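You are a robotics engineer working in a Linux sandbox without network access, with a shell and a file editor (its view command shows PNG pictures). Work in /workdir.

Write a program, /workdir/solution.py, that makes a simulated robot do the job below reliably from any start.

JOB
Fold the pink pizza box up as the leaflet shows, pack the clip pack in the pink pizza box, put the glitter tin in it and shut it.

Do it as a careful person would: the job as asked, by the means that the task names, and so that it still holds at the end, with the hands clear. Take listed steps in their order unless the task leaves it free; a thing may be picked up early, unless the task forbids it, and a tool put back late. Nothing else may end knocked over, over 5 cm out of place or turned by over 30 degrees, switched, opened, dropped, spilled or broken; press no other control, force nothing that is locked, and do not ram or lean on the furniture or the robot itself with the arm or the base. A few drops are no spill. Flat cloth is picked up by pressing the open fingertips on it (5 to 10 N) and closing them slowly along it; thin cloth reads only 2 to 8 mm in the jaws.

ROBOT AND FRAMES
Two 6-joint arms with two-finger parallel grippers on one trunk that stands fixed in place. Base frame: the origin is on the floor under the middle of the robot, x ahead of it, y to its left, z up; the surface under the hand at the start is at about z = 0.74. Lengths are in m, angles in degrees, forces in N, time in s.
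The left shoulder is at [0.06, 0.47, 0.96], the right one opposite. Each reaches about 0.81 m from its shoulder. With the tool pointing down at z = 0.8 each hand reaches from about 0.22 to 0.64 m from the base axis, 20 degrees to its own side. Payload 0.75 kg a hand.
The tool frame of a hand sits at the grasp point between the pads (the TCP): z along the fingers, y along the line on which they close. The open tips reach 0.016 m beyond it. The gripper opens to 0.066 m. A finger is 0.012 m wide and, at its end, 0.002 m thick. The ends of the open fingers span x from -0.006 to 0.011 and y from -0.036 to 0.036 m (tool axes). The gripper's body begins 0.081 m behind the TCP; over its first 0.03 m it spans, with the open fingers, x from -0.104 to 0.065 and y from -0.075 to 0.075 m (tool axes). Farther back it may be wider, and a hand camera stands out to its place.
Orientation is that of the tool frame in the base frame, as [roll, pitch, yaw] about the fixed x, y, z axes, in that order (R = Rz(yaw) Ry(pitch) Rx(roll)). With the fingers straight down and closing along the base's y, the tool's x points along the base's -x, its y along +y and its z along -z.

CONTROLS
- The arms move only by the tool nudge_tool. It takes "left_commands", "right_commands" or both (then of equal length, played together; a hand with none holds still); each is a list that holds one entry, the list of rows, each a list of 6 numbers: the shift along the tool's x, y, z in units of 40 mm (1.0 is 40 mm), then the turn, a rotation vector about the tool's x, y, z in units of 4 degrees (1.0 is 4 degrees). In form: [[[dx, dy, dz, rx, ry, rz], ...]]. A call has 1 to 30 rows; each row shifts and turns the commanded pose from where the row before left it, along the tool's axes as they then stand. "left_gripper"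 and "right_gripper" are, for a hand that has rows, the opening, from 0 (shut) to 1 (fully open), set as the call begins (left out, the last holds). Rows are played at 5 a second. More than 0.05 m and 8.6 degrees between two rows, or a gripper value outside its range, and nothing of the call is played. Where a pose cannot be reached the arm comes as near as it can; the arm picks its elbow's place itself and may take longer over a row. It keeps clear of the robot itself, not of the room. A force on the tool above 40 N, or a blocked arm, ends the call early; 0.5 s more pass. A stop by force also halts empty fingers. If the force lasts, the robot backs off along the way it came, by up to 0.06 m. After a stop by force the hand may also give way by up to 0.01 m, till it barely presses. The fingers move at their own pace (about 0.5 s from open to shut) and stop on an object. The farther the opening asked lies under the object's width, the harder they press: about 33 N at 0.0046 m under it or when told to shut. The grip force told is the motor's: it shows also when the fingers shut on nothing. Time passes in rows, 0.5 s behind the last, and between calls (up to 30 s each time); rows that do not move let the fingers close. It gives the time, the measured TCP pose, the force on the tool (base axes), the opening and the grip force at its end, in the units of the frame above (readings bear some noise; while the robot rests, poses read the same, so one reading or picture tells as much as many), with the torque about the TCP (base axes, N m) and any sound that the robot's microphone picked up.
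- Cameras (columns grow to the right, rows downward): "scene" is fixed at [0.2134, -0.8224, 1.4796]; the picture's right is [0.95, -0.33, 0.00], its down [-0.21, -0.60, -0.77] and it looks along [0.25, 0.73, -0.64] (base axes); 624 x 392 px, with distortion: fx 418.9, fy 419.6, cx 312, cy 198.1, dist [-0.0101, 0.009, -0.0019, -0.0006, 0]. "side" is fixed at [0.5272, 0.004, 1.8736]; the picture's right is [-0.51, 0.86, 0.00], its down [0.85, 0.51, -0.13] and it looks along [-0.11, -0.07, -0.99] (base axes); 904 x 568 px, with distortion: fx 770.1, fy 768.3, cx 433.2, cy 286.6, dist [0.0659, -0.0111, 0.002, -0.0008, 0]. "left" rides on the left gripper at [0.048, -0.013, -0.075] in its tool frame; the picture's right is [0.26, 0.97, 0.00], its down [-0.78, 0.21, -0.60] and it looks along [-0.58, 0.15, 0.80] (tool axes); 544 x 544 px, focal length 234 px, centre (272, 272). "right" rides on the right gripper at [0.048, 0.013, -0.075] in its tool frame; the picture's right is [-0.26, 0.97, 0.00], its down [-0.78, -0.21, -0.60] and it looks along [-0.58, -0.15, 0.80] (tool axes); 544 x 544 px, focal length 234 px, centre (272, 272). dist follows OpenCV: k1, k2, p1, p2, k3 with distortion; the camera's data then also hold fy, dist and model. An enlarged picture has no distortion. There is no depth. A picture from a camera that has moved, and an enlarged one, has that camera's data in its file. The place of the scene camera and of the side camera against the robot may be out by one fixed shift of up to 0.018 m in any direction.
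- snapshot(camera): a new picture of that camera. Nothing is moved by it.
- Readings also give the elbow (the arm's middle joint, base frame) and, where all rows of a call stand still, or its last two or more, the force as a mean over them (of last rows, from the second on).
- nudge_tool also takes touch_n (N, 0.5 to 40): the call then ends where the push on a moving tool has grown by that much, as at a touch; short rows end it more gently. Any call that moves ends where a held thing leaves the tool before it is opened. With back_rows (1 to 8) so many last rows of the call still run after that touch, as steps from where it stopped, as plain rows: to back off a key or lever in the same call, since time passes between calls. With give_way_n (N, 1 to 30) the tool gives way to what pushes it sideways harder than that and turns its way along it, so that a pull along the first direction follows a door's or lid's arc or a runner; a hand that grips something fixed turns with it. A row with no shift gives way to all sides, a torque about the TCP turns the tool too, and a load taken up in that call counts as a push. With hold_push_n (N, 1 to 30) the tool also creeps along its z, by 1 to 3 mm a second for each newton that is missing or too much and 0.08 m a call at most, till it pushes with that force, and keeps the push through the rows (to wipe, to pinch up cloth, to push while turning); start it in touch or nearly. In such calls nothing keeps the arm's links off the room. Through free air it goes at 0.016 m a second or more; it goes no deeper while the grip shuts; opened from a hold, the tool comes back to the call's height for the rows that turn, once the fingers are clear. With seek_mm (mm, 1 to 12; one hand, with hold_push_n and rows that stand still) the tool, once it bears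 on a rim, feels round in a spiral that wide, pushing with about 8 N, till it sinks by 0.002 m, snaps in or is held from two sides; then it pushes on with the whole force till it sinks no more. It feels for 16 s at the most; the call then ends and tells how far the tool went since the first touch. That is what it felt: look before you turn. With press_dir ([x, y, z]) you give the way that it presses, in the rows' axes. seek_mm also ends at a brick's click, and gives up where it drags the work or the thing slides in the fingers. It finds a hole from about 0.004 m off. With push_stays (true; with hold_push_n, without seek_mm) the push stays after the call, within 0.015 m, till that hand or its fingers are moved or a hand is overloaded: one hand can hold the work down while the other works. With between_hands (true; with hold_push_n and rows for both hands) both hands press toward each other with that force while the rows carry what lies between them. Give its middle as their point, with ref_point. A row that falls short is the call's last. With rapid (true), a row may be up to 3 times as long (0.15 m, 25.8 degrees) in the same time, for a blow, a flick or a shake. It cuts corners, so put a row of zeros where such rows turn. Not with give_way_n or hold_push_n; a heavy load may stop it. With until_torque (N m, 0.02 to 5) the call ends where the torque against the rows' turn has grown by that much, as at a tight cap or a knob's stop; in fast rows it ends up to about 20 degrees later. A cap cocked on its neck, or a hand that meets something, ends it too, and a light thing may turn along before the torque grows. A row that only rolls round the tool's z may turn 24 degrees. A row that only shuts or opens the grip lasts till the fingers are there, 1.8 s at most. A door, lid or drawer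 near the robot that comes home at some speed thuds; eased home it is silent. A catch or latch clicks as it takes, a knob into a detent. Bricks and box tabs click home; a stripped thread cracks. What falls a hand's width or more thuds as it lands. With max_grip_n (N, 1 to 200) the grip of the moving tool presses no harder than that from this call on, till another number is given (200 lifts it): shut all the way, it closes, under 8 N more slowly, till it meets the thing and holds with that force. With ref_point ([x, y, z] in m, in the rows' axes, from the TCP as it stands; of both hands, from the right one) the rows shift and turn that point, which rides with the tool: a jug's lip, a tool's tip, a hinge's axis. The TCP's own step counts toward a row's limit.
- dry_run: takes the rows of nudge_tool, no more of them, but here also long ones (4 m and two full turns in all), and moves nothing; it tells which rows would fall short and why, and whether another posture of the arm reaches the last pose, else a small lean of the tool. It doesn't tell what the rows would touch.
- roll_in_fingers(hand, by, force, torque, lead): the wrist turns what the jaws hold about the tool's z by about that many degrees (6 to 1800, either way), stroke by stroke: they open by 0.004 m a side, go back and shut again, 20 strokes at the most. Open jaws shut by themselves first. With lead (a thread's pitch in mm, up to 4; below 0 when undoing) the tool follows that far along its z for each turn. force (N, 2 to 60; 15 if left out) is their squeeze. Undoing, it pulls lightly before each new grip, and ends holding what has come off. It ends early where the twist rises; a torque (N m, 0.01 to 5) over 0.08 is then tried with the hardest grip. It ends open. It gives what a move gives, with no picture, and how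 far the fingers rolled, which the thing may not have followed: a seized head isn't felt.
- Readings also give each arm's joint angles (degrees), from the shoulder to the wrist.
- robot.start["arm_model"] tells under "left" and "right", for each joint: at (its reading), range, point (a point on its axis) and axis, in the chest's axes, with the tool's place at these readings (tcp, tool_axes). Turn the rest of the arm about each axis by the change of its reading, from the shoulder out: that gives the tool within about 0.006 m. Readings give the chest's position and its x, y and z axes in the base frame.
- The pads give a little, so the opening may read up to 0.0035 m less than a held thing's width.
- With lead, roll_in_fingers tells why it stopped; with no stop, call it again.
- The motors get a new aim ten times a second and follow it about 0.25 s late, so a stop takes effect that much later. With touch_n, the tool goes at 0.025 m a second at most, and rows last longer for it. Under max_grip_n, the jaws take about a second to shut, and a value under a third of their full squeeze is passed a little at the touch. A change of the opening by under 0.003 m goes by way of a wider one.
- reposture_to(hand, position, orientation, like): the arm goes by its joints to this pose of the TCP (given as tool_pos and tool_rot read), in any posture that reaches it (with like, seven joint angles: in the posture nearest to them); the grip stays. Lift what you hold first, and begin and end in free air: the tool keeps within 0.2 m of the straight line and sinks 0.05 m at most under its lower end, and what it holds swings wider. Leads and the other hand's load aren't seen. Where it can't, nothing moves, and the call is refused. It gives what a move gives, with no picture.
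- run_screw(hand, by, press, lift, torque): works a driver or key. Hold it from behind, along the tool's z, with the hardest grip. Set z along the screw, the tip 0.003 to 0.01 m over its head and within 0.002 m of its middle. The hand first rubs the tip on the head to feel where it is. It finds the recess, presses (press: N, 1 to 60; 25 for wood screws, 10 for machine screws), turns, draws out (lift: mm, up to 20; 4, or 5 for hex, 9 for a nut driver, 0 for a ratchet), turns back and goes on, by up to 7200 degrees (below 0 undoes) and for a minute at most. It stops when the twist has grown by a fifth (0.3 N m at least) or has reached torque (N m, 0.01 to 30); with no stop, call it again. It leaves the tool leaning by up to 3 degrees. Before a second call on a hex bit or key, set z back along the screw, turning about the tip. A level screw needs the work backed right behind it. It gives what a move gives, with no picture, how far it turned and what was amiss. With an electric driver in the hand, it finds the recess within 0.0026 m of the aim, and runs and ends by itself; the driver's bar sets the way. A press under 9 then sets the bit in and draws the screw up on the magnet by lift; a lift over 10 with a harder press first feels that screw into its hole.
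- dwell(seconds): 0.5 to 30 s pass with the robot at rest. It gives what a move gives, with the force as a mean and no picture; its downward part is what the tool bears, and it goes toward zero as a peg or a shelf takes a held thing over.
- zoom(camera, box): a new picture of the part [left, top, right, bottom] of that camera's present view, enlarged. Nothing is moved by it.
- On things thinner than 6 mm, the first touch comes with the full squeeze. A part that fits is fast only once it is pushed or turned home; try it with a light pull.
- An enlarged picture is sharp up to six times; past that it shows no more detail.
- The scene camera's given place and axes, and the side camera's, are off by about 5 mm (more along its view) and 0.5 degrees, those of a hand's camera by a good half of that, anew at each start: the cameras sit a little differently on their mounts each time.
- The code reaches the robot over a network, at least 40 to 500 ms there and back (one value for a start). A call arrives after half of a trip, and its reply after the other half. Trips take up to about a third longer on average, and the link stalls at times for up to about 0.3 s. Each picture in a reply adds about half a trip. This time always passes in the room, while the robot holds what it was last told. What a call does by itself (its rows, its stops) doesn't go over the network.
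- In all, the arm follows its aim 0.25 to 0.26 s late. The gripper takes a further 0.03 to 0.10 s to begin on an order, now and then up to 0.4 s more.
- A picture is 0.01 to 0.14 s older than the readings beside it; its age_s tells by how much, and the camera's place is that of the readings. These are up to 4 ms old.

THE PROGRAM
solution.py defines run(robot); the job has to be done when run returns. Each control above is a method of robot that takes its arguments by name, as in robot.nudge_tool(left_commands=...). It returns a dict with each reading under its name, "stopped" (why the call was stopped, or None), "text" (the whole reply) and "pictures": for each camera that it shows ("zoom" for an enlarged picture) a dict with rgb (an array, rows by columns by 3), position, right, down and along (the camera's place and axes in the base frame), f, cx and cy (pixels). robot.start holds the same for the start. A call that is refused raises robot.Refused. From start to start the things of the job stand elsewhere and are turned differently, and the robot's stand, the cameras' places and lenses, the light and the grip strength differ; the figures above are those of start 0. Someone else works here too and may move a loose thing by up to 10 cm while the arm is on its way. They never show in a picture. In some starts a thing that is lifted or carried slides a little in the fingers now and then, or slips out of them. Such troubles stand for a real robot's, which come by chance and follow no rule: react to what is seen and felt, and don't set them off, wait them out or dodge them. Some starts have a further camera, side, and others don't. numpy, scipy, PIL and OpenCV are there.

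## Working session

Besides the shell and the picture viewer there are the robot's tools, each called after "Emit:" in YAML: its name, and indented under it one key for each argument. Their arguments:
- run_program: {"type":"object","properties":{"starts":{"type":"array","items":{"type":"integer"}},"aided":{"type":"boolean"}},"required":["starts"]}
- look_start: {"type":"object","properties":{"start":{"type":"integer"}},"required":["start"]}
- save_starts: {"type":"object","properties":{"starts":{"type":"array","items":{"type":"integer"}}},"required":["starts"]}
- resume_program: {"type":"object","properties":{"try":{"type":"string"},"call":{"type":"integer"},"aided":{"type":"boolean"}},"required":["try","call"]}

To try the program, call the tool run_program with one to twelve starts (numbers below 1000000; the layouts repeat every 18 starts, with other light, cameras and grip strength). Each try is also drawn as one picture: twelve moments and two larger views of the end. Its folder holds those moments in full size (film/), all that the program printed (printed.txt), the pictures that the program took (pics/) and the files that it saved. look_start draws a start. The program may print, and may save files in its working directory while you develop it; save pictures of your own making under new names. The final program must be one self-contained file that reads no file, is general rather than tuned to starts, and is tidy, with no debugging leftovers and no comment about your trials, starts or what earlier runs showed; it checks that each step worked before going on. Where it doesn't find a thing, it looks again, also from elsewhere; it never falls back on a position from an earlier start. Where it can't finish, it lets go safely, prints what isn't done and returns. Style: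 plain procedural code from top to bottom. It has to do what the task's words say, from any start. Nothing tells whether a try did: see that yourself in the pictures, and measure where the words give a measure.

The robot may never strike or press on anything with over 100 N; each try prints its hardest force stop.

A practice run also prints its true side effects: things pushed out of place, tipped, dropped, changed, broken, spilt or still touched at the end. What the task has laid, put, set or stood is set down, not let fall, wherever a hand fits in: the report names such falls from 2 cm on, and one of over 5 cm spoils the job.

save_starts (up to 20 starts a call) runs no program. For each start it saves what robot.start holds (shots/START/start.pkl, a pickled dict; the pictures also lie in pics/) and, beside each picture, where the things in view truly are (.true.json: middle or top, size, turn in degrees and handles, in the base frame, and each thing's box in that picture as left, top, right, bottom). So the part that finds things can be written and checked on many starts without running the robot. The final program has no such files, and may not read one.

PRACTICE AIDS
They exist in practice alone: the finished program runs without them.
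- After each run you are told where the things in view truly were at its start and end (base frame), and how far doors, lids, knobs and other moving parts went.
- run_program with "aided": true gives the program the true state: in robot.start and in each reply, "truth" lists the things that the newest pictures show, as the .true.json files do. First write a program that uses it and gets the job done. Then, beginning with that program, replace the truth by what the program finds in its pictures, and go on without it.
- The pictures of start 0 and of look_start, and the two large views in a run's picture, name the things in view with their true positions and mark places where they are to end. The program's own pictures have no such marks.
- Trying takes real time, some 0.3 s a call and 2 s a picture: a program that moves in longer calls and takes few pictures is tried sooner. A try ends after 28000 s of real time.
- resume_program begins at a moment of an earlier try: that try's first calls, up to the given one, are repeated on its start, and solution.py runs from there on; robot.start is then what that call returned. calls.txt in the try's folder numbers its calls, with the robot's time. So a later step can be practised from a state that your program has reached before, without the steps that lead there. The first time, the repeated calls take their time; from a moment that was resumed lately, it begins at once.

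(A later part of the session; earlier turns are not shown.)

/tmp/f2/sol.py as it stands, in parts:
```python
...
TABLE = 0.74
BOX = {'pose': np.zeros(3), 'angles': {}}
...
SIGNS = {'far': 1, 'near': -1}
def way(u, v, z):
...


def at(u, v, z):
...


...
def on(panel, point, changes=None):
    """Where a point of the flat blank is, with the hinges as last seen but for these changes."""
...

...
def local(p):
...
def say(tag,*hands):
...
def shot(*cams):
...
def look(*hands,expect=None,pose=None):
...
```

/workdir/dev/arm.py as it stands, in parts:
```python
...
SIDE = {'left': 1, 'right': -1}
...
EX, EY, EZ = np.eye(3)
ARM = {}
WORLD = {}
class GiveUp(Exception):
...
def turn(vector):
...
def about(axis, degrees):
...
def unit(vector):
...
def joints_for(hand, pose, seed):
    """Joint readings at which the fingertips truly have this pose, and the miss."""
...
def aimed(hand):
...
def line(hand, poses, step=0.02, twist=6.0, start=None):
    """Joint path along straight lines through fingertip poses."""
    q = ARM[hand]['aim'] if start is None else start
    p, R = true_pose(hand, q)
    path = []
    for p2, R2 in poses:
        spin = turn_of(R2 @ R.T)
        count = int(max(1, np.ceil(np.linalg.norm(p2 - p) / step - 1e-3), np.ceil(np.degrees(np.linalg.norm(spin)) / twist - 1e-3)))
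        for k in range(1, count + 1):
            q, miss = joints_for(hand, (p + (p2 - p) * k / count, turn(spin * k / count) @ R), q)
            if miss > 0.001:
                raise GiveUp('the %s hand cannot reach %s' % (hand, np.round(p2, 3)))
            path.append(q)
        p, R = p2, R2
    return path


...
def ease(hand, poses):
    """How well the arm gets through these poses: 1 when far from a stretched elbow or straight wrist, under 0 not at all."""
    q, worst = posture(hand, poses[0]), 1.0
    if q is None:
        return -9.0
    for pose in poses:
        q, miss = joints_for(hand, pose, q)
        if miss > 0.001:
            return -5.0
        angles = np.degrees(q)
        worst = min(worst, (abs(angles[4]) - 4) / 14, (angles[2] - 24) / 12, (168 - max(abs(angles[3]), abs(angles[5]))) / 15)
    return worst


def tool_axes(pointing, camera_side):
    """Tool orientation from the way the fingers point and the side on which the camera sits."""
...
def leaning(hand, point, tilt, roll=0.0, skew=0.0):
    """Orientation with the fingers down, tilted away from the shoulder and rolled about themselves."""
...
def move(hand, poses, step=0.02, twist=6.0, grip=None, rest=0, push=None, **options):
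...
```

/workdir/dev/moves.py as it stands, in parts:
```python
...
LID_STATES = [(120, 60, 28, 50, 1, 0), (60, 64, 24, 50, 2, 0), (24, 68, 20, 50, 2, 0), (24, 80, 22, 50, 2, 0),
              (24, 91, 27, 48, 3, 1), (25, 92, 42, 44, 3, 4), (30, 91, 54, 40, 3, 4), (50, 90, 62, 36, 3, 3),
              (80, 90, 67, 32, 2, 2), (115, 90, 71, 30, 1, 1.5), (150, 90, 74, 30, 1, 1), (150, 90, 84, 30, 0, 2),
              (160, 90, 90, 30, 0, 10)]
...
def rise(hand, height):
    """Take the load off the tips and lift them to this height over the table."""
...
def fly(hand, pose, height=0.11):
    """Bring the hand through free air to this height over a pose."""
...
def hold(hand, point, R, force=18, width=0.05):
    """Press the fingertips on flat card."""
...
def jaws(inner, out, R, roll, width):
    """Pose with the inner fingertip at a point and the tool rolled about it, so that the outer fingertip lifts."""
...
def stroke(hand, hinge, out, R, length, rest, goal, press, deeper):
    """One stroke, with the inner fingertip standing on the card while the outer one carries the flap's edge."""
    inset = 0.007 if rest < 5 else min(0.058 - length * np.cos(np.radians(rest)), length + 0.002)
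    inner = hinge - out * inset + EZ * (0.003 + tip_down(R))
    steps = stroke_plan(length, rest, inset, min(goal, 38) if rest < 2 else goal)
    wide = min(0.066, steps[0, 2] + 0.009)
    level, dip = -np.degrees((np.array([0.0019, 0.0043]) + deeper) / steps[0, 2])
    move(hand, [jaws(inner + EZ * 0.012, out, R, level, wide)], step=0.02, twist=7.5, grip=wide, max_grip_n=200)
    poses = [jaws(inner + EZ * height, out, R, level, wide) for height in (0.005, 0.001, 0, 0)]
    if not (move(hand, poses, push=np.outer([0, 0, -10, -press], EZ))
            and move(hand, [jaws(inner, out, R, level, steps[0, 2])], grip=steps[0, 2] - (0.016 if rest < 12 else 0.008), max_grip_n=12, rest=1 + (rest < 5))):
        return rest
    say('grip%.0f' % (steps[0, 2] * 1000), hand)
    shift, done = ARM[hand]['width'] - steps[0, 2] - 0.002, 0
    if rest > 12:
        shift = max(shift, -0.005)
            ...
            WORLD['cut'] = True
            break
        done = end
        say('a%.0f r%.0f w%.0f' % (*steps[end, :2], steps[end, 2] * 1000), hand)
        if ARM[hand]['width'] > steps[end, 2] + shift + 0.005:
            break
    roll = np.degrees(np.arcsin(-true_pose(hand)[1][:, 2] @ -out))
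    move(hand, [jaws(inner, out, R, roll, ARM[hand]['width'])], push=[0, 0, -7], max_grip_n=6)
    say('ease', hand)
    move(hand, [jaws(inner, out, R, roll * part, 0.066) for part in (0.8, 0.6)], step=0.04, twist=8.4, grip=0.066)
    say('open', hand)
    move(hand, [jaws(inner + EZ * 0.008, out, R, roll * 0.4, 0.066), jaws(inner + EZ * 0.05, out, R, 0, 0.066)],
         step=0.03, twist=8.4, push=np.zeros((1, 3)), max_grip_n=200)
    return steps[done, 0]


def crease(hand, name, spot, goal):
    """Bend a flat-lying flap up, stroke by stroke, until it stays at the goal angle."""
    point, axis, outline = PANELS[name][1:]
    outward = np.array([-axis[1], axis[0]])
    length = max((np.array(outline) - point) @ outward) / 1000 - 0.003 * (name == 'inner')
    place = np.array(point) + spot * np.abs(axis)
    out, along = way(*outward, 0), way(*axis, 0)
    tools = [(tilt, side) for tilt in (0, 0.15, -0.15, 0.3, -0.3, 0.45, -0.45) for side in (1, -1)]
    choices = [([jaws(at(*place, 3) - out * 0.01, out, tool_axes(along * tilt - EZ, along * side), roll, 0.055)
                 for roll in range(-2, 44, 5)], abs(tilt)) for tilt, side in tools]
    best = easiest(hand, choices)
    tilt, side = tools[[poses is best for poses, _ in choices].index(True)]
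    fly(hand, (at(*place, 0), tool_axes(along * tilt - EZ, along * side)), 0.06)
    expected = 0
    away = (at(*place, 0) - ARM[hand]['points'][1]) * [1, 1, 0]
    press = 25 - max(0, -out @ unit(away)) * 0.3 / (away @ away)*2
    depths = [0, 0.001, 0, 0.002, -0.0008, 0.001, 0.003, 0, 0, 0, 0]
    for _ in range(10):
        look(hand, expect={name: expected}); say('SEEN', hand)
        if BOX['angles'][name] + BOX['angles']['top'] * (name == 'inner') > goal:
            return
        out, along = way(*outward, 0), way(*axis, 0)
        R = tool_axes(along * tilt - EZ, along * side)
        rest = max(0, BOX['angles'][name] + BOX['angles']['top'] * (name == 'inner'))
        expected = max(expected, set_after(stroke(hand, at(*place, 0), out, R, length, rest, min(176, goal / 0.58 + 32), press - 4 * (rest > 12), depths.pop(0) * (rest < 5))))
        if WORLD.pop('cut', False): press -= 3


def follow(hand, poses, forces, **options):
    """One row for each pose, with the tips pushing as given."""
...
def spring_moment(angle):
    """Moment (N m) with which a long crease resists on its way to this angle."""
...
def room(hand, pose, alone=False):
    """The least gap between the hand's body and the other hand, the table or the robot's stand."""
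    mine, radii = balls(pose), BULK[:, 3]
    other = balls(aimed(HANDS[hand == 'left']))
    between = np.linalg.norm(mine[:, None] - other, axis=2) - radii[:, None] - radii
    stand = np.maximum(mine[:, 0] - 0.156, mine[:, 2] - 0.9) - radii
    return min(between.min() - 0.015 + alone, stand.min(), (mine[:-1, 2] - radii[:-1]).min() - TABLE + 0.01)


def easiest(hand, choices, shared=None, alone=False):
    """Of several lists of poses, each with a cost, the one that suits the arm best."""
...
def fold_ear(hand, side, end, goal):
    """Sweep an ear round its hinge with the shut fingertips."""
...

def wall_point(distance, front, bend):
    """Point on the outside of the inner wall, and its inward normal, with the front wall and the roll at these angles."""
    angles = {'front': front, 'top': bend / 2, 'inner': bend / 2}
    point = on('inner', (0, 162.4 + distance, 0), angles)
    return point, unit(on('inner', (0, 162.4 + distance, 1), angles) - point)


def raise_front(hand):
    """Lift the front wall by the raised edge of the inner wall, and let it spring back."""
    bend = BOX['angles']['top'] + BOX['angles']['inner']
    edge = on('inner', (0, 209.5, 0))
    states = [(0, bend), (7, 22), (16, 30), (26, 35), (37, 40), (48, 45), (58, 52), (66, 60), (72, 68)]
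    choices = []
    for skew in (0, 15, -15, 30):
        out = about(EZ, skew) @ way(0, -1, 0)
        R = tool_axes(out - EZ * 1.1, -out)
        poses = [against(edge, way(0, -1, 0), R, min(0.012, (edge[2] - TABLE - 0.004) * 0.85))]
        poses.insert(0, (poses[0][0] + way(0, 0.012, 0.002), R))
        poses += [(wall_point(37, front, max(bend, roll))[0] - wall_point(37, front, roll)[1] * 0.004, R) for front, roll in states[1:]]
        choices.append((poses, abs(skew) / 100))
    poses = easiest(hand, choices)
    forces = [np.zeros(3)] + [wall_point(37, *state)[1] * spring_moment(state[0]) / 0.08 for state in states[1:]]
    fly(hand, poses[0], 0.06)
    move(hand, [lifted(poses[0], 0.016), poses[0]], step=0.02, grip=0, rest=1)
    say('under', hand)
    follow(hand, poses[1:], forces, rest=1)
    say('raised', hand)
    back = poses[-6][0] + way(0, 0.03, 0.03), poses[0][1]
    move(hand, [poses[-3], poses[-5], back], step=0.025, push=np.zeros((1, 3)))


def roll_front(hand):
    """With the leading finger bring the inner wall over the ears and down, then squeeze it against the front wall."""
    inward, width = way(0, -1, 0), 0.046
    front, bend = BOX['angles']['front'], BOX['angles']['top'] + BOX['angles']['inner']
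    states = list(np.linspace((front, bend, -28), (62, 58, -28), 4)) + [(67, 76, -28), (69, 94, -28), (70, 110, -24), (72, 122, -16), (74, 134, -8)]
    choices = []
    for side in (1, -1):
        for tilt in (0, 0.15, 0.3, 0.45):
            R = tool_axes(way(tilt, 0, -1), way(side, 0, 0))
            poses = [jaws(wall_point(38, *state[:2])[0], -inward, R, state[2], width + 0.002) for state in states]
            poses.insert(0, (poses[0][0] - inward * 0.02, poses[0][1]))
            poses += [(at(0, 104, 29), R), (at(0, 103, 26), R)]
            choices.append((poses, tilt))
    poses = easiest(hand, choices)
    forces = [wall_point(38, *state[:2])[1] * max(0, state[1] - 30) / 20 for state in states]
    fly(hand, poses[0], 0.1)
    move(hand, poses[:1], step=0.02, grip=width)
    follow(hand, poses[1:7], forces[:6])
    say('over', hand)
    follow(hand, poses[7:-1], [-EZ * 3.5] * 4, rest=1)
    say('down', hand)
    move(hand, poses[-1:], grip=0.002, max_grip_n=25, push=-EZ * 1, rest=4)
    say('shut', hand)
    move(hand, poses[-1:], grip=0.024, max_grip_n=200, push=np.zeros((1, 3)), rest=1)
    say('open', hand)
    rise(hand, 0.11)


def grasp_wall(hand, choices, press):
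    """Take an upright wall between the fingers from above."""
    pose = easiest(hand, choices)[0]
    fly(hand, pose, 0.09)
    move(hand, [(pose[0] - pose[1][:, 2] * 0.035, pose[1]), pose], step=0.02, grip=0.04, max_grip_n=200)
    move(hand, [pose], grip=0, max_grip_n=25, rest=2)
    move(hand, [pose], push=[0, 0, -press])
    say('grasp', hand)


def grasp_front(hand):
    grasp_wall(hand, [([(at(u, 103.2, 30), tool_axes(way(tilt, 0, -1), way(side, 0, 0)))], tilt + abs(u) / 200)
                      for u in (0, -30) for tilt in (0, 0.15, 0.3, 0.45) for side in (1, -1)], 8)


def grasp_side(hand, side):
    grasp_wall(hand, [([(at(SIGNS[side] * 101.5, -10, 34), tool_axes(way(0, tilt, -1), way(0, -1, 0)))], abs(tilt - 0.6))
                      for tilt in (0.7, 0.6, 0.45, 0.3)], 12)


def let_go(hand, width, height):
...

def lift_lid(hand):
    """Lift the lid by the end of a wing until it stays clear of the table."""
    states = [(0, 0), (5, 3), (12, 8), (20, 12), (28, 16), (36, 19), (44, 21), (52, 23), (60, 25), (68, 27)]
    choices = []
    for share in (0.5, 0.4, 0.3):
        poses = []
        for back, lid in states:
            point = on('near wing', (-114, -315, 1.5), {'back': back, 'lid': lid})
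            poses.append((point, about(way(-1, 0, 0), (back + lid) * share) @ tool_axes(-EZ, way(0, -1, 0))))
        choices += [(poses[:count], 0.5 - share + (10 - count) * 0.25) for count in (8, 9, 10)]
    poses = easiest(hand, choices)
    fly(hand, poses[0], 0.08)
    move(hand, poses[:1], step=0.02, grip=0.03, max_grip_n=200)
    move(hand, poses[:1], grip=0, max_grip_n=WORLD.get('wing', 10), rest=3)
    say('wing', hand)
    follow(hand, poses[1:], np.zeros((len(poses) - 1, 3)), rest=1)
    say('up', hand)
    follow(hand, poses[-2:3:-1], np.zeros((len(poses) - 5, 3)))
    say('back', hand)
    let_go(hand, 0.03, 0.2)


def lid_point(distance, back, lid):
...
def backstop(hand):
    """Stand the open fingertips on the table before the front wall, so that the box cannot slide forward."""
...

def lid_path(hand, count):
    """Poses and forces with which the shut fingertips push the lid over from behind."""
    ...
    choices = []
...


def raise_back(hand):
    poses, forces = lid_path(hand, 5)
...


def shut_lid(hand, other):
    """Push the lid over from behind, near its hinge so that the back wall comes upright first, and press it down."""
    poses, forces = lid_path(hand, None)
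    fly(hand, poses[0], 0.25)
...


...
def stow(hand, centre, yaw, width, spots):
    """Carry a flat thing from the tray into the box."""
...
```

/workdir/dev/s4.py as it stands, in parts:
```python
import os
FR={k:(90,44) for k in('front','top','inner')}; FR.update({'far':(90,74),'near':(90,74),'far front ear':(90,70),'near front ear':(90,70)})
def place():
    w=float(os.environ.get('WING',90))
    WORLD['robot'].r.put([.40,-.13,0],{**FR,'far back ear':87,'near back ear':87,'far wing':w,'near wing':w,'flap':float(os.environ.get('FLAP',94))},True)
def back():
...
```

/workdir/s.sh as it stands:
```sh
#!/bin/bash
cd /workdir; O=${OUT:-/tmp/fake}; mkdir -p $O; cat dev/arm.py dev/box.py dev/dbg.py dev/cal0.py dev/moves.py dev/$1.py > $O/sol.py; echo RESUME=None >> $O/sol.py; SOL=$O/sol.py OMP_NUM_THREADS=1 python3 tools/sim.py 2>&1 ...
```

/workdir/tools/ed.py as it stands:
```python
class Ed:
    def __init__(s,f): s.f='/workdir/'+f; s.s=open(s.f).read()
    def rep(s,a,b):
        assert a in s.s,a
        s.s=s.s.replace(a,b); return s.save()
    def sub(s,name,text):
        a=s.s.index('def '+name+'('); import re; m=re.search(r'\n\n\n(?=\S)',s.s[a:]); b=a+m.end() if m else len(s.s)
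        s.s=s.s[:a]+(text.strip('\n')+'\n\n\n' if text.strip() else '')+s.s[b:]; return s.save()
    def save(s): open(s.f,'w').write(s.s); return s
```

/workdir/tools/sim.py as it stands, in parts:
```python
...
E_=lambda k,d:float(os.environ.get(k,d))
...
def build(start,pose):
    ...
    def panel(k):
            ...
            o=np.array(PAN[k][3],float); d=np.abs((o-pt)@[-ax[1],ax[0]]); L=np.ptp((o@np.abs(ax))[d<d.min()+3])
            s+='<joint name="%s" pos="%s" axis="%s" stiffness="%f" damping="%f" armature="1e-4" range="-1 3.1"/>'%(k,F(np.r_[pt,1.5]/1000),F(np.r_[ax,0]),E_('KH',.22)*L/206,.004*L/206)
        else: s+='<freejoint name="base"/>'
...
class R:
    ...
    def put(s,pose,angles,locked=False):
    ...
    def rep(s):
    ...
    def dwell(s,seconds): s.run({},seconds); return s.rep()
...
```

View /workdir/view/a.png

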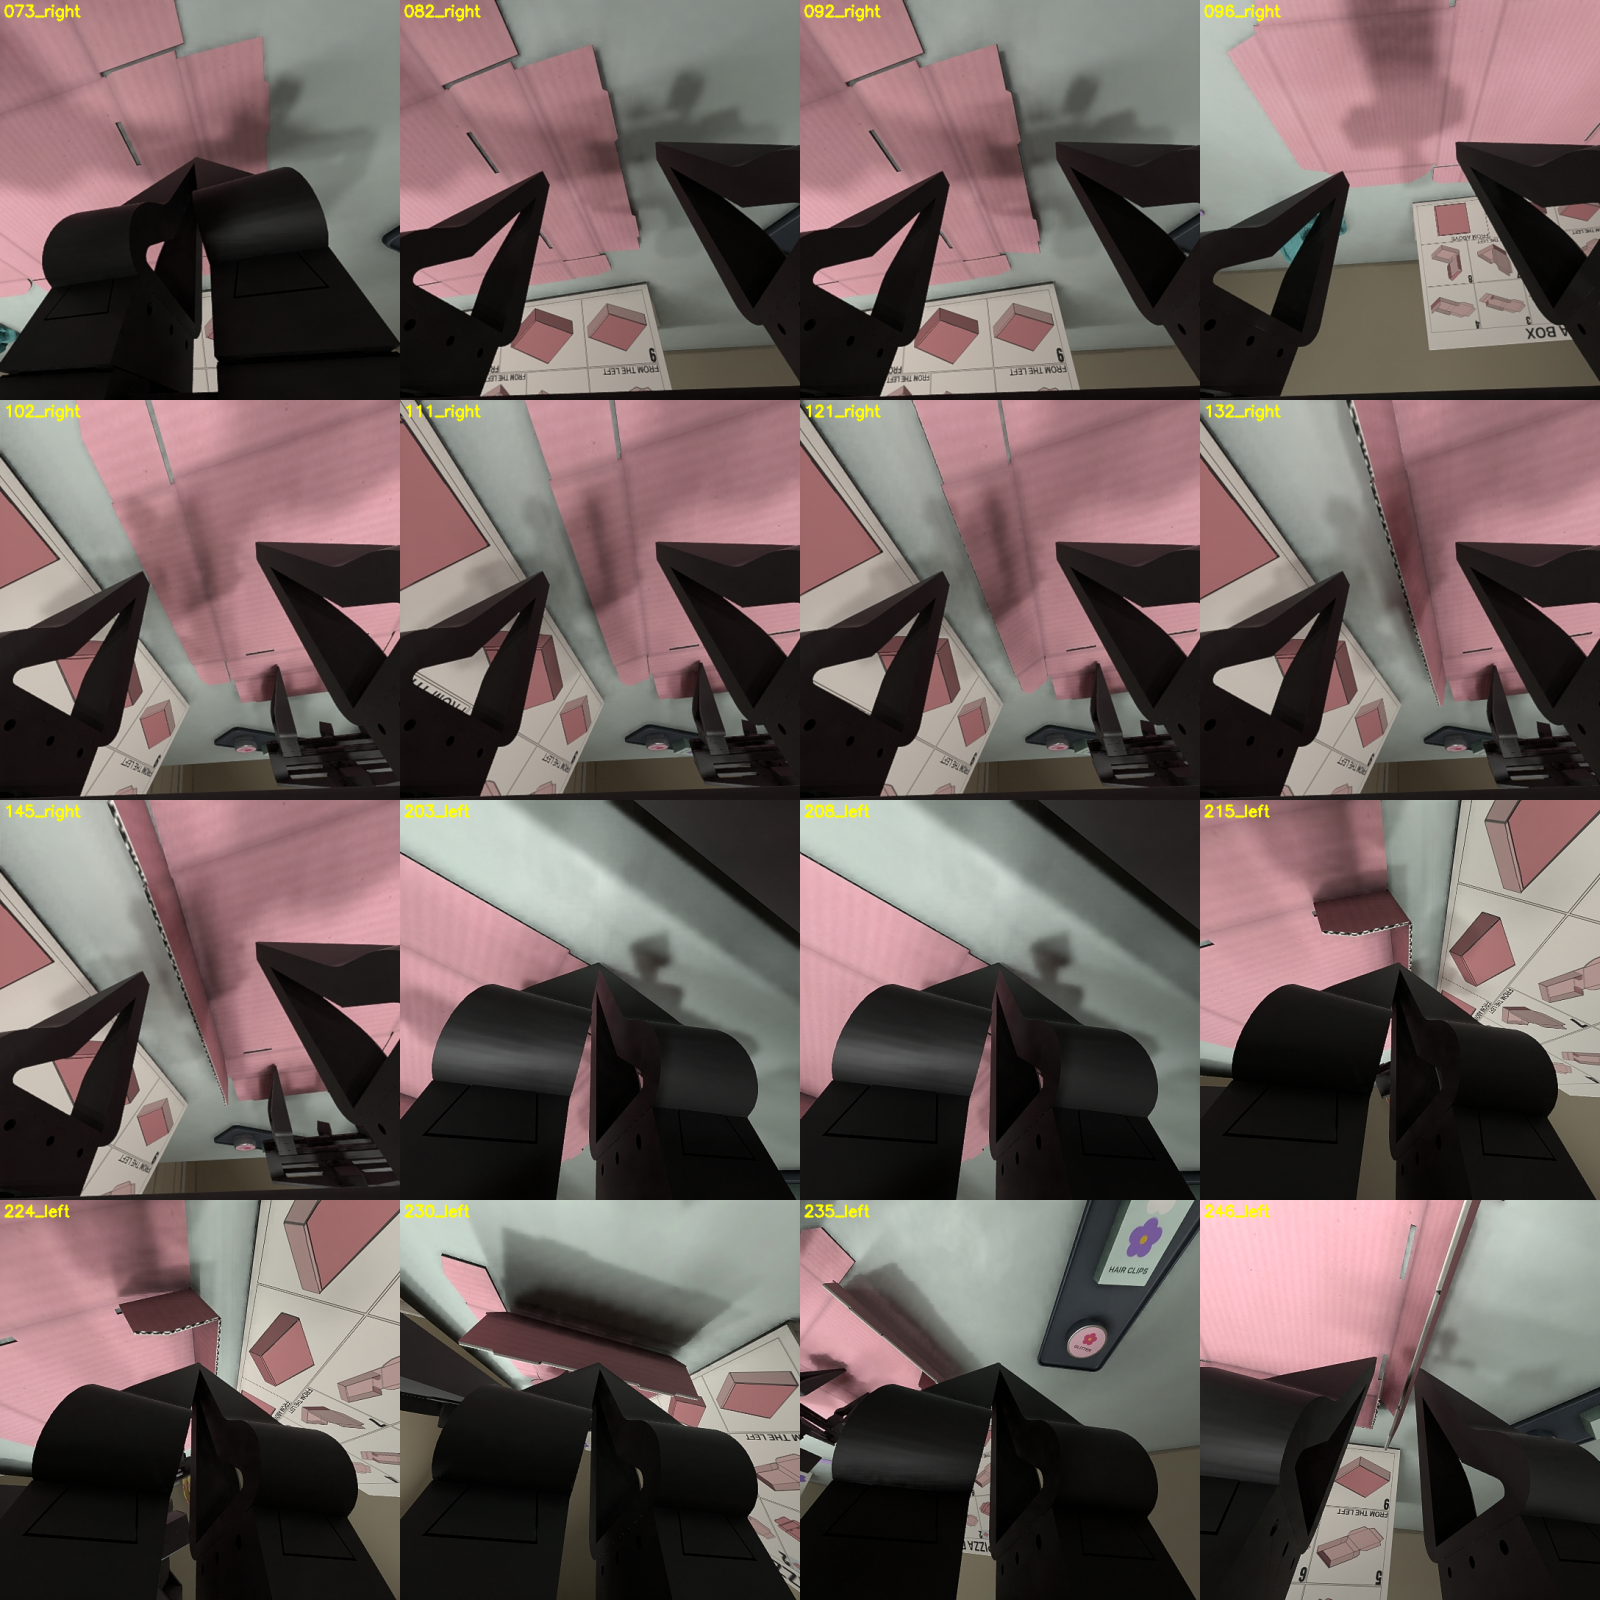

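```bash
cd /workdir && cp dev/moves.py /tmp/moves_030.py && PYTHONPATH=tools python3 - <<'E'
from ed import Ed
a=Ed('dev/arm.py')
a.rep("""            if miss > 0.001:
                raise GiveUp('the %s hand cannot reach %s' % (hand, np.round(p2, 3)))""","""            if miss > 0.015:
                raise GiveUp('the %s hand cannot reach the box' % hand)""")
a.rep("""        q, miss = joints_for(hand, pose, q)
        if miss > 0.001:
            return -5.0
        angles""","""        before = q
        q, miss = joints_for(hand, pose, q)
        if miss > 0.001 or q[4] * before[4] < 0:
            return -5.0
        angles""")
e=Ed('dev/moves.py')
e.rep("mine[:, 0] - 0.156","mine[:, 0] - 0.168")
e.sub('drag','')
e.sub('park','''
def overview(hand, u, v, **known):
    """Look at the box from above this point of it, with the jaws out of the way."""
    R = leaning(hand, at(u, v, 0), 27)
    fly(hand, (at(u, v, 0) - R[:, 2] * 0.2, R), 0.11)
    if ARM[hand]['grip'] < 0.06:
        move(hand, [aimed(hand)], grip=0.066, max_grip_n=200)
    look(hand, **known)


def park(hand):
    point = np.array([0.33, SIDE[hand] * 0.3 - 0.1, TABLE + 0.18])
    fly(hand, (point, leaning(hand, point, 15)))
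''')
e.sub('wall_point','''
def rolled(front, bend):
    """Hinge angles of the front wall, of which the narrow top takes the lesser share of the bend."""
    return {'front': front, 'top': bend * 0.23, 'inner': bend * 0.77}


def wall_point(distance, front, bend):
    """Point on the outside of the inner wall, and its inward normal, with the front wall and the roll at these angles."""
    point = on('inner', (0, 162.4 + distance, 0), rolled(front, bend))
    return point, unit(on('inner', (0, 162.4 + distance, 1), rolled(front, bend)) - point)
''')
e.sub('raise_front','''
def raise_front(hand, other):
    """While the other hand lifts the blank by its far wall, get under the front wall; then bend it up."""
    states = [(16, 6), (26, 11), (36, 18), (46, 26), (56, 34), (64, 42), (71, 50)]
    choices = []
    for skew in (0, 15, -15, 30):
        out = about(EZ, skew) @ way(0, -1, 0)
        R = tool_axes(out - EZ * 1.1, -out)
        poses = [(at(40, 228, 17), R), (at(40, 200, 15), R)]
        poses += [(wall_point(37, *state)[0] - wall_point(37, *state)[1] * 0.004 + way(0.04, 0, 0), R) for state in states]
        choices.append((poses, abs(skew) / 100))
    poses = easiest(hand, choices)
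    forces = [wall_point(37, *state)[1] * spring_moment(state[0]) / 0.08 for state in states]
    fly(hand, poses[0], 0.06)
    held, spin = aimed(other), about(way(0, -1, 0), 10)
    raised = at(-101.5, 0, 0) + spin @ (held[0] - at(-101.5, 0, 0)) + EZ * 0.012, spin @ held[1]
    move(other, [raised], step=0.012, twist=3, push=np.zeros((1, 3)))
    say('lifted', other)
    move(hand, poses[:2], step=0.015, grip=0, rest=1)
    say('under', hand)
    move(other, [held], step=0.012, twist=3, push=[0, 0, 0])
    move(other, [held], push=[0, 0, -12])
    say('set', other)
    follow(hand, poses[2:], forces, rest=1)
    say('raised', hand)
    back = poses[-4][0] + way(0, 0.03, 0.03), poses[0][1]
    move(hand, [poses[-3], poses[-4], back], step=0.025, push=np.zeros((1, 3)))
''')
e.sub('roll_front','''
def roll_front(hand, u):
    """One fingertip brings the inner wall over the ears and down while the other one holds the front wall up."""
    start = BOX['angles']['front'], BOX['angles']['top'] + BOX['angles']['inner']
    states = [(*state, None) for state in np.linspace(start, (60, max(40, start[1])), 3)] + [(70, 54, None), (75, 66, None)]
    states += [(76, 78, 44), (77, 90, 41), (79, 106, 37), (82, 124, 32), (86, 144, 27)]
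    stages = []
    for front, bend, height in states:
        lead = wall_point(40, front, max(bend, start[1]))[0] + way(u / 1000, 0, 0)
        span = way(0, 0.039, -0.031) if height is None else on('front', (u, 106.5 + height, 0), rolled(front, bend)) - lead
        stages.append((lead, np.degrees(np.arcsin(unit(span)[2])), np.linalg.norm(span)))
    choices = []
    for side in (1, -1):
        for tilt in (0, 0.15, 0.3, 0.45):
            R = tool_axes(way(tilt, 0, -1), way(side, 0, 0))
            poses = [jaws(lead, way(0, 1, 0), R, roll, width) for lead, roll, width in stages]
            choices.append(([(poses[0][0] + way(0, 0.02, 0), poses[0][1])] + poses + [(at(u, 102, 25), R)], tilt))
    poses = easiest(hand, choices)
    fly(hand, poses[0], 0.1)
    move(hand, poses[:1], step=0.02, grip=0.05, max_grip_n=200)
    follow(hand, poses[1:6], [way(0, -0.4 * k, -0.15 * k * k) for k in range(5)], rest=1)
    say('r5', hand)
    for pose, stage in zip(poses[6:-1], stages[5:]):
        move(hand, [pose], step=0.008, twist=5, grip=stage[2], push=way(0, -1.2, -3.4))
        say('r', hand)
    move(hand, poses[-1:], grip=0.002, max_grip_n=25, push=way(0, -3, -2), rest=4)
    say('shut', hand)
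''')
e.sub('grasp_wall','''
def grasp_wall(hand, choices, press, goal):
    """Take an upright wall between the fingers from above, and slide the box to a pose by it."""
    pose, there = easiest(hand, [([pose, carried(pose, goal)], cost) for pose, cost in choices])
    fly(hand, pose, 0.09)
    move(hand, [(pose[0] - pose[1][:, 2] * 0.035, pose[1]), pose], step=0.02, grip=0.05, max_grip_n=200)
    move(hand, [pose], grip=0, max_grip_n=30, rest=2)
    say('grasp', hand)
    slide(hand, goal, press)
''')
e.sub('grasp_front','''
def grasp_front(hand, goal):
    grasp_wall(hand, [((at(u, 103.2, 30), tool_axes(way(tilt, 0, -1), way(side, 0, 0))), tilt + abs(u) / 200)
                      for u in (0, -30) for tilt in (0, 0.15, 0.3, 0.45) for side in (1, -1)], 8, goal)
''')
e.sub('grasp_side','''
def grasp_side(hand, side, goal, press):
    grasp_wall(hand, [((at(SIGNS[side] * 101.5, -10, 32), tool_axes(way(0, tilt, -1), way(0, -1, 0))), abs(tilt - 0.6))
                      for tilt in (0.7, 0.6, 0.45, 0.3)], press, goal)
''')
e.sub('slide','''
def carried(pose, goal):
    """Where a pose comes to lie when it moves with the box to a new place."""
    spin = turn([0, 0, goal[2] - BOX['pose'][2]])
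    return spin @ (pose[0] - at(0, 0, 0)) + [goal[0], goal[1], TABLE], spin @ pose[1]


def slide(hand, goal, press):
    """Slide the box to a pose with the hand that holds one of its walls, and press it on the table there."""
    pose = carried(aimed(hand), goal)
    move(hand, [pose], step=0.02, twist=4, push=np.zeros((1, 3)), rest=1)
    if press:
        move(hand, [pose], push=[0, 0, -press])
    BOX['pose'] = np.array(goal, float)
''')
e.sub('lift_lid','')
e.sub('lid_path','''
def lid_path(hand, rest, count):
    """Poses and forces with which the shut fingertips push the lid over from behind."""
    states = [(185, back, lid, 50, 0, 0) for back, lid in np.linspace(rest, (55, 30), 5)] + LID_STATES[:count]
    choices = []
    for skew in (0, -20, -40):
        out = about(EZ, skew) @ way(0, 1, 0)
        poses = [(lid_point(*state[:3])[0] - lid_point(*state[:3])[1] * 0.004, tool_axes(out * np.tan(np.radians(state[3])) - EZ, out))
                 for state in states]
        under = lid_point(203, *rest)[0] + way(0, 0.012, -0.022)
        choices.append(([(under - way(0, 0.045, 0), poses[0][1]), (under, poses[0][1])] + poses[1:], -skew / 100))
    return easiest(hand, choices, 12), [np.zeros(3)] + [way(0, state[4], -state[5]) for state in states]
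''')
e.sub('raise_back','''
def raise_back(hand, other):
    """While the other hand tips the box by its front wall, get under the lid; then push the back wall upright."""
    poses, forces = lid_path(hand, (16, 8), 5)
    fly(hand, (poses[0][0] - way(0, 0.03, 0), poses[0][1]), 0.12)
    held, edge, spin = aimed(other), at(0, 108, 0), about(way(-1, 0, 0), 27)
    move(other, [(edge + spin @ (held[0] - edge), spin @ held[1])], twist=3.5, push=np.zeros((1, 3)), rest=2)
    say('tipped', other)
    shot(hand, 'scene')
    move(hand, [(poses[0][0] - way(0, 0.03, 0), poses[0][1]), (poses[1][0] + way(0, 0.02, 0), poses[1][1])], step=0.02, grip=0, max_grip_n=200)
    say('under', hand)
    move(other, [held], twist=3.5)
    move(other, [held], push=[0, 0, -8])
    say('set', other)
    move(hand, poses[2:10], step=0.03)
    move(hand, poses[10:], step=0.008, push=forces[-1], rest=1)
    say('upright', hand)
    move(hand, poses[-2:4:-1] + [(poses[5][0] - way(0, 0.13, 0), poses[5][1])], step=0.025, push=np.zeros((1, 3)))
    rise(hand, 0.25)
''')
e.rep("lid_path(hand, None)","lid_path(hand, (BOX['angles']['back'], BOX['angles']['lid']), None)")
e.rep("""    length = max((np.array(outline) - point) @ outward) / 1000 - 0.003 * (name == 'inner')""","""    length = max((np.array(outline) - point) @ outward) / 1000""")
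e.rep("BOX['angles'][name] + BOX['angles']['top'] * (name == 'inner') > goal","BOX['angles'][name] > goal")
e.rep("max(0, BOX['angles'][name] + BOX['angles']['top'] * (name == 'inner'))","max(0, BOX['angles'][name])")
e.rep("""        if WORLD.pop('cut', False): press -= 3
""","""        if WORLD.pop('cut', False): press -= 3
    raise GiveUp('the %s does not stay up' % name)
""")
e.rep("    say('ease', hand)\n","")
e.rep("""    say('open', hand)
    move(hand, [jaws(inner + EZ""","""    move(hand, [jaws(inner + EZ""")
e.sub('pin','''
def pin(hand, v, lean=35, force=20):
    """Hold the blank still with the open fingertips, the hand leaning out of the other one's way."""
    choices = []
    for u in (0, 25, 50):
        for tilt in (25, 35, 45):
            for skew in (0, 25, -25):
                R = leaning(hand, at(u, v, 3), tilt, 0, skew)
                choices.append(([(at(u, v, 3), R)], abs(skew - SIDE[hand] * -25) / 200 + abs(tilt - lean) / 100 + u / 200))
    hold(hand, *easiest(hand, choices)[0], force, 0.066)
''')
Ed('tools/sim.py').rep("E_('KH',.22)*L/206,","E_('KH',.22)*L/206*(E_('KT',2.5) if k=='top' else 1),")
E
cat > dev/job.py <<'E'
import os
FAR_PLACE=[.345,-.19,0]; NEAR_PLACE=[.405,-.19,-.07]
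def first_side():
    s=WORLD['first']='near' if BOX['pose'][0]>.42 else 'far'
    park('right'); pin('left',185); crease('right',s,-60,81); rise('left',.08)
def second_side():
    s=WORLD['first']; grasp_side('right',s,NEAR_PLACE if s=='far' else [.37,-.19,0],0); let_go('right',.066,.09); look('right'); say('towed')
    pin('left',185); crease('right','far' if s=='near' else 'near',-60,81)
def front_ears():
    for s in('near','far'):
        overview('left',0,110); grasp_side('right',s,NEAR_PLACE if s=='near' else [.335,-.2,0],12); look('left'); say('towed')
        fold_ear('left',s,1,162)
        if s=='near': let_go('right',.066,.09)
    overview('left',0,110,expect={'near front ear':84,'far front ear':84}); say('seen')
def front_up():
    raise_front('left','right'); park('left'); slide('right',[.335,-.105,0],12)
    if VAR%2: let_go('right',.066,.09); look('right'); pin('right',-45,45)
    overview('left',0,110,expect={'front':32,'top':1,'inner':14}); say('seen')
def front_roll():
    roll_front('left',0 if VAR%2 else 25)
    p=aimed('left')
    move('left',[p],grip=0,max_grip_n=200,push=[0,0,-12],rest=2); say('down','left'); shot('left','scene')
    if VAR%2: rise('right',.1)
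    else: let_go('right',.066,.1)
    look('right')
    if BOX['angles']['top']<80:
        ch=[([(at(u,103,57),leaning('right',at(u,103,57),t,r,k))],abs(t-30)/100) for u in(-70,70) for t in(20,30,40) for r in(0,90,-90) for k in(0,25,-25)]
        q=easiest('right',ch)[0]; fly('right',q,.1); move('right',[(q[0]+EZ*.01,q[1])],grip=0); move('right',[q],step=.004,rest=1); say('on','right')
        for f in(12,24): move('right',[(q[0]-EZ*.004,q[1])],push=[0,0,-f],rest=1); say('top','right')
        rise('right',.1)
    let_go('left',.03,.11); park('right')
    overview('left',0,60,expect={k:90 for k in('front','top','inner','far','near','far front ear','near front ear')}); say('seen')
    if BOX['angles']['front']<80: raise GiveUp('front')
def back_ears():
    grasp_front('left',[.365,-.12,0])
    for s in('far','near'):
        if s=='near': slide('left',[.405,-.12,-.07],8)
        overview('right',0,-150); fold_ear('right',s,-1,165); look('right',expect={s+' back ear':87}); say('seen')
def wings():
    g=[84,84,90][VAR%3]
    crease('right','near wing',-270,g); crease('right','flap',0,[72,90][VAR//2%2])
    slide('left',[.365,-.12,0],8); overview('right',0,-200); crease('right','far wing',-270,g); slide('left',[.39,-.12,0],8)
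def back_up():
    overview('right',0,-200); raise_back('right','left'); look('right','left',expect={'back':43,'lid':9}); say('seen','right')
def goods():
    slide('left',[.39,-.09,0],0); let_go('left',.03,.15); overview('left',0,60)
    T={t['name']:t for t in WORLD['things']}; c=T['clip pack']
    stow('left',np.array(c['centre']),[c['yaw']+90,c['yaw']-90],.05,[((42,15),-90),((-42,15),-90)])
    stow('left',np.array(T['glitter tin']['centre']),range(-135,90,45),.053,[((-42*np.sign(local(aimed('left')[0])[0]),35),-60)])
def shut():
    overview('left',0,30); look('right'); backstop('left'); shut_lid('right','left'); look('left','right'); say('seen'); WORLD['robot'].dwell(seconds=3); look('left','right'); say('end'); shot('scene')
VAR={'1':0,'2':1,'5':2,'6':3,'15':4,'17':5,'0':1,'7':0}.get(os.getcwd().split('start')[-1],int(os.environ.get('VAR',0)))
def run(robot):
    WORLD.setdefault('things',robot.start.get('truth'))
    stages(robot,[begin,first_side,second_side,front_ears,front_up,front_roll,back_ears,wings,back_up,goods,shut])
E
cat > dev/s3.py <<'E'
import os
exec(open('/workdir/dev/job.py').read())
def place():
    s=float(os.environ.get('SIDE',84)); e=float(os.environ.get('EAR',83))
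    WORLD['robot'].r.put([.335,-.2,0],{'far':s,'near':s,'far front ear':e,'near front ear':e,'far back ear':-8,'near back ear':-8})
    grasp_side('right','far',[.335,-.2,0],12); look()
def run(robot): stages(robot,[begin,place,front_up,front_roll])
E
(OUT=/tmp/f1 MUF=.35 ./s.sh s3 > /tmp/o1 &  OUT=/tmp/f2 MUF=1 VAR=1 ./s.sh s3 > /tmp/o2; wait); cat /tmp/o1 /tmp/o2 | cut -c1-150
```

```text
CP begin 2
easiest right 1 1.00
grasp   t10 r 101,-9,31 e-1,1,-1 F-10,-4,6 w2.4 far=88 fbe=-8.0 ffe=83 near=84 nbe=-8.0 nfe=83 B333,-201,1
CP place 7
easiest left 0 1.00
lifted  t17 r 95,-10,79 e-0,0,0 F13,5,-4 w2.4 far=85 front=-1.3 nw=3.8 B332,-202,1 z27 tilt12
under   t19 l 40,202,11 e-0,2,-4 F-9,12,6 w0.0 far=83 front=2.0 inner=1.2 B333,-207,2 z26 tilt12
set     t21 r 103,-12,30 e-0,-2,-2 F-10,-4,16 w2.4 far=85 front=12 inner=7.1 nw=-0.0 top=3.2 B332,-206,3
raised  t24 l 40,110,86 e-0,1,-4 F-11,18,4 w-0.0 ffe=88 front=74 inner=28 nfe=87 top=9.1 B332,-206,3
seen    t33 ffe=83 front=34 inner=8.2 nfe=83 top=-0.1 B332,-108,1
CP front_up 19
easiest left 4 0.47
r5      t39 l 25,109,64 e-0,0,-2 F-9,13,7 w50.0 ffe=89 front=83 inner=43 nfe=89 top=12 B332,-108,1
r       t40 l 25,101,57 e-0,1,-3 F-7,11,10 w50.1 front=85 inner=55 top=14 B332,-108,1
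r       t41 l 25,97,52 e-0,-0,-2 F-10,14,7 w46.8 front=86 inner=64 top=17 B332,-108,1
r       t42 l 25,93,45 e-0,-1,-1 F-10,16,8 w46.8 ffe=91 front=90 inner=75 nfe=92 top=22 B332,-108,1
r       t44 l 24,91,36 e-1,-3,-0 F-11,18,7 w38.9 ffe=89 front=86 inner=93 nfe=89 top=28 B332,-108,1
r       t45 l 24,93,28 e-1,-2,1 F-16,30,9 w30.6 front=89 inner=108 near=86 top=33 B332,-108,1
shut    t47 l 25,102,27 e0,-0,2 F11,-16,-2 w8.6 far=90 inner=91 near=90 top=90 B333,-110,2
down    t48 l 25,102,27 e0,-0,2 F6,-11,8 w8.5  B333,-110,2
seen    t61  B333,-109,2
CP front_roll 41
 sim t=61 calls=39 real 16s {'click': 45}
 end front=89 top=89 inner=90 far=90 ffe=90 fbe=-8 near=90 nfe=90 nbe=-8
CP begin 2
easiest right 1 1.00
grasp   t10 r 101,-9,31 e-1,1,-1 F-10,-4,6 w2.4 far=88 fbe=-8.0 ffe=83 near=84 nbe=-8.0 nfe=83 B332,-202,1
CP place 7
easiest left 0 1.00
lifted  t17 r 95,-10,79 e-0,0,0 F13,5,-4 w2.4 far=85 front=-1.3 nw=3.7 B332,-203,2 z27 tilt12
under   t19 l 41,203,11 e1,3,-4 F-9,13,6 w-0.0 back=-3.2 front=1.4 lid=-1.4 nw=1.6 B334,-210,2 z28 tilt12
set     t21 r 105,-14,30 e1,-3,-2 F-10,-5,16 w2.4 back=0.0 far=86 front=11 inner=6.8 lid=-0.0 nw=-0.0 top=3.0 B334,-207,2
raised  t24 l 40,109,87 e0,0,-2 F-11,18,4 w0.0 ffe=87 front=66 inner=40 nfe=86 top=11 B334,-207,2
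easiest right 4 0.90
seen    t42 far=84 ffe=83 front=29 inner=16 nfe=83 top=-0.1 B332,-108,1
CP front_up 26
easiest left 5 0.47
r5      t47 l -0,109,65 e-0,0,-2 F-7,14,6 w50.0 ffe=88 front=80 inner=49 nfe=88 top=12 B332,-108,1
r       t49 l -0,101,57 e-0,1,-3 F-5,10,11 w50.1 front=81 inner=60 top=15 B332,-108,1
r       t50 l -0,97,52 e-0,-0,-2 F-7,14,7 w46.8 front=82 inner=69 top=19 B332,-108,1
r       t51 l -0,93,45 e-0,-1,-1 F-7,15,8 w46.8 ffe=89 front=87 inner=78 nfe=89 top=23 B332,-108,1
r       t52 l -0,91,38 e-0,-3,1 F-8,17,8 w38.8 ffe=92 front=90 inner=90 nfe=92 top=29 B332,-108,1
r       t54 l 0,92,33 e0,-2,5 F-11,25,13 w30.5 far=85 inner=102 near=85 top=34 B332,-108,1
shut    t55 l 0,101,32 e0,-1,7 F5,-8,3 w13.1 far=88 ffe=90 inner=125 near=88 nfe=90 top=40 B332,-108,1
down    t57 l 0,103,30 e0,1,5 F1,-3,12 w8.5 far=90 inner=91 near=90 top=90 B332,-109,1
seen    t69  B331,-109,1
CP front_roll 46
 sim t=69 calls=44 real 18s {'click': 56}
 end front=89 top=89 inner=90 far=90 ffe=90 fbe=-8 near=90 nfe=90 nbe=-8
```

```bash
cd /workdir && PYTHONPATH=tools python3 - <<'E'
from ed import Ed
e=Ed('dev/moves.py')
e.rep("""np.linspace(start, (60, max(40, start[1])), 3)] + [(70, 54, None), (75, 66, None)]
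    states += [(76, 78, 44), (77, 90, 41), (79, 106, 37), (82, 124, 32), (86, 144, 27)]""","""np.linspace(start, (58, max(40, start[1])), 3)] + [(66, 54, None), (71, 66, None)]
    states += [(72, 78, 44), (73, 90, 41), (75, 106, 37), (79, 124, 32), (84, 144, 27)]""")
e.rep("wall_point(40, front","wall_point(41, front")
E
cat > dev/s4.py <<'E'
import os
exec(open('/workdir/dev/job.py').read())
FR={k:(90,44) for k in('front','top','inner')}; FR.update({'far':(90,84),'near':(90,84),'far front ear':(90,84),'near front ear':(90,84)})
def place():
    w=float(os.environ.get('WING',90))
    WORLD['robot'].r.put([.39,-.12,0],{**FR,'far back ear':87,'near back ear':87,'far wing':w,'near wing':w,'flap':float(os.environ.get('FLAP',94))},True)
    grasp_front('left',[.39,-.12,0])
def goods(): slide('left',[.39,-.09,0],0); let_go('left',.03,.15); WORLD['robot'].r.m.body('base').mass+=.06; look()
def run(robot): stages(robot,[begin,place,back_up,goods,shut])
E
(OUT=/tmp/f1 MUF=.35 ./s.sh s3 > /tmp/o1 &  OUT=/tmp/f2 MUF=.6 WING=86 FLAP=86 ./s.sh s4 > /tmp/o2; wait); tail -14 /tmp/o1 | cut -c1-150; cut -c1-150 /tmp/o2
```

```text
CP front_up 19
easiest left 4 0.59
r5      t39 l 24,114,66 e-1,0,-3 F-9,13,7 w50.0 ffe=89 front=82 inner=39 nfe=88 top=11 B332,-108,1
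r       t40 l 24,105,57 e-1,1,-3 F2,-2,9 w50.1 inner=52 top=13 B332,-108,1
r       t41 l 24,100,53 e-1,-0,-2 F-10,13,8 w50.1 front=86 inner=61 top=16 B332,-108,1
r       t42 l 24,96,47 e-1,-2,-0 F-10,15,8 w45.0 front=88 inner=74 nfe=89 top=22 B332,-108,1
r       t44 l 23,92,37 e-2,-3,0 F-10,17,7 w39.7 front=85 inner=92 top=28 B332,-108,1
r       t45 l 24,93,28 e-1,-3,1 F-15,28,8 w31.2 ffe=90 front=89 inner=107 near=86 top=33 B332,-108,1
shut    t47 l 25,102,27 e0,-0,2 F10,-14,-1 w8.6 far=90 inner=91 near=90 top=90 B333,-110,2
down    t48 l 25,102,27 e-0,-0,2 F4,-7,7 w8.5  B333,-110,1
seen    t61  B333,-109,2
CP front_roll 41
 sim t=61 calls=39 real 16s {'click': 46}
 end front=89 top=89 inner=90 far=90 ffe=90 fbe=-8 near=90 nfe=90 nbe=-8
CP begin 2
easiest left 0 1.00
grasp   t11 l -1,105,24 e-1,2,-6 F5,-7,4 w8.5 far=90 fbe=87 ffe=90 fw=86 flap=86 front=89 inner=91 near=90 nbe=87 nfe=90 nw=86 top=90 B390,-118,-0
CP place 7
easiest right 0 1.00
tipped  t20 l 1,117,31 e1,1,1 F11,-13,-4 w8.5 back=-12.8 lid=-9.1 B392,-106,0 z46 tilt21
under   t22 r -0,-307,74 e-0,1,0 F11,-5,-6 w-0.0 back=-8.2 lid=-5.5 B392,-105,0 z46 tilt21
set     t25 l -1,104,24 e-0,2,-6 F-21,33,10 w8.5 back=14 lid=16 B390,-117,0
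upright t31 r 0,-97,76 e0,2,2 F-1,-3,-6 w-0.0 back=80 fbe=89 lid=46 nbe=89 B390,-117,0
seen    t36 r -0,-289,250 e0,-1,0 F-0,0,-7 w-0.0 back=29 fbe=87 lid=14 nbe=87 B390,-117,0
CP back_up 19
CP goods 23
easiest left 3 1.00
easiest right 0 1.00
lid     t57 r 1,-117,75 e1,-1,1 F-3,-3,-4 w0.0 back=69 fbe=89 lid=36 nbe=89 B393,-87,-0
lid     t58 r -1,-97,75 e-1,2,1 F-2,-3,-6 w-0.0 back=82 lid=42 B392,-87,-0
lid     t59 r -2,-90,72 e-2,2,-0 F-2,-3,-5 w0.0 back=85 lid=49 B392,-87,-1
lid     t60 r -2,-83,72 e-2,1,-1 F-2,-3,-5 w0.0 back=90 fbe=90 fw=87 nbe=90 nw=87 B392,-87,-1
lid     t61 r -2,-63,79 e-2,2,-0 F-2,-3,-5 w0.0 lid=56 B393,-87,0
lid     t62 r -2,-34,85 e-2,1,-2 F-12,-9,4 w-0.0 lid=65 B393,-87,0
lid     t64 r -2,1,91 e-2,0,-3 F-12,-10,3 w-0.0 lid=70 B393,-87,0
lid     t65 r -2,37,95 e-2,1,-3 F-12,-11,3 w-0.0 lid=74 B393,-87,0
guide   t69 l 1,94,68 e1,3,-4 F-12,13,3 w0.0 back=87 flap=104 lid=77 B394,-89,0
in      t71 r 1,40,69 e1,-3,-3 F-10,-11,7 w-0.0 flap=91 lid=87 B395,-93,-0
press   t74 r -1,48,50 e-1,-5,-6 F-11,-14,16 w-0.0 back=90 fbe=91 flap=89 lid=91 nbe=91 B396,-89,-0
free    t76 r 1,54,124 e1,1,4 F-2,-2,-5 w-0.0 back=86 fbe=89 flap=86 lid=71 nbe=89 B396,-89,-0
seen    t76  B396,-89,-0
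end     t76  B396,-89,-0
CP shut 47
 sim t=79 calls=44 real 23s {}
 end front=89 top=89 inner=90 back=86 lid=71 flap=86 far=90 ffe=90 fbe=89 fw=88 near=90 nfe=90 nbe=89 nw=88
```

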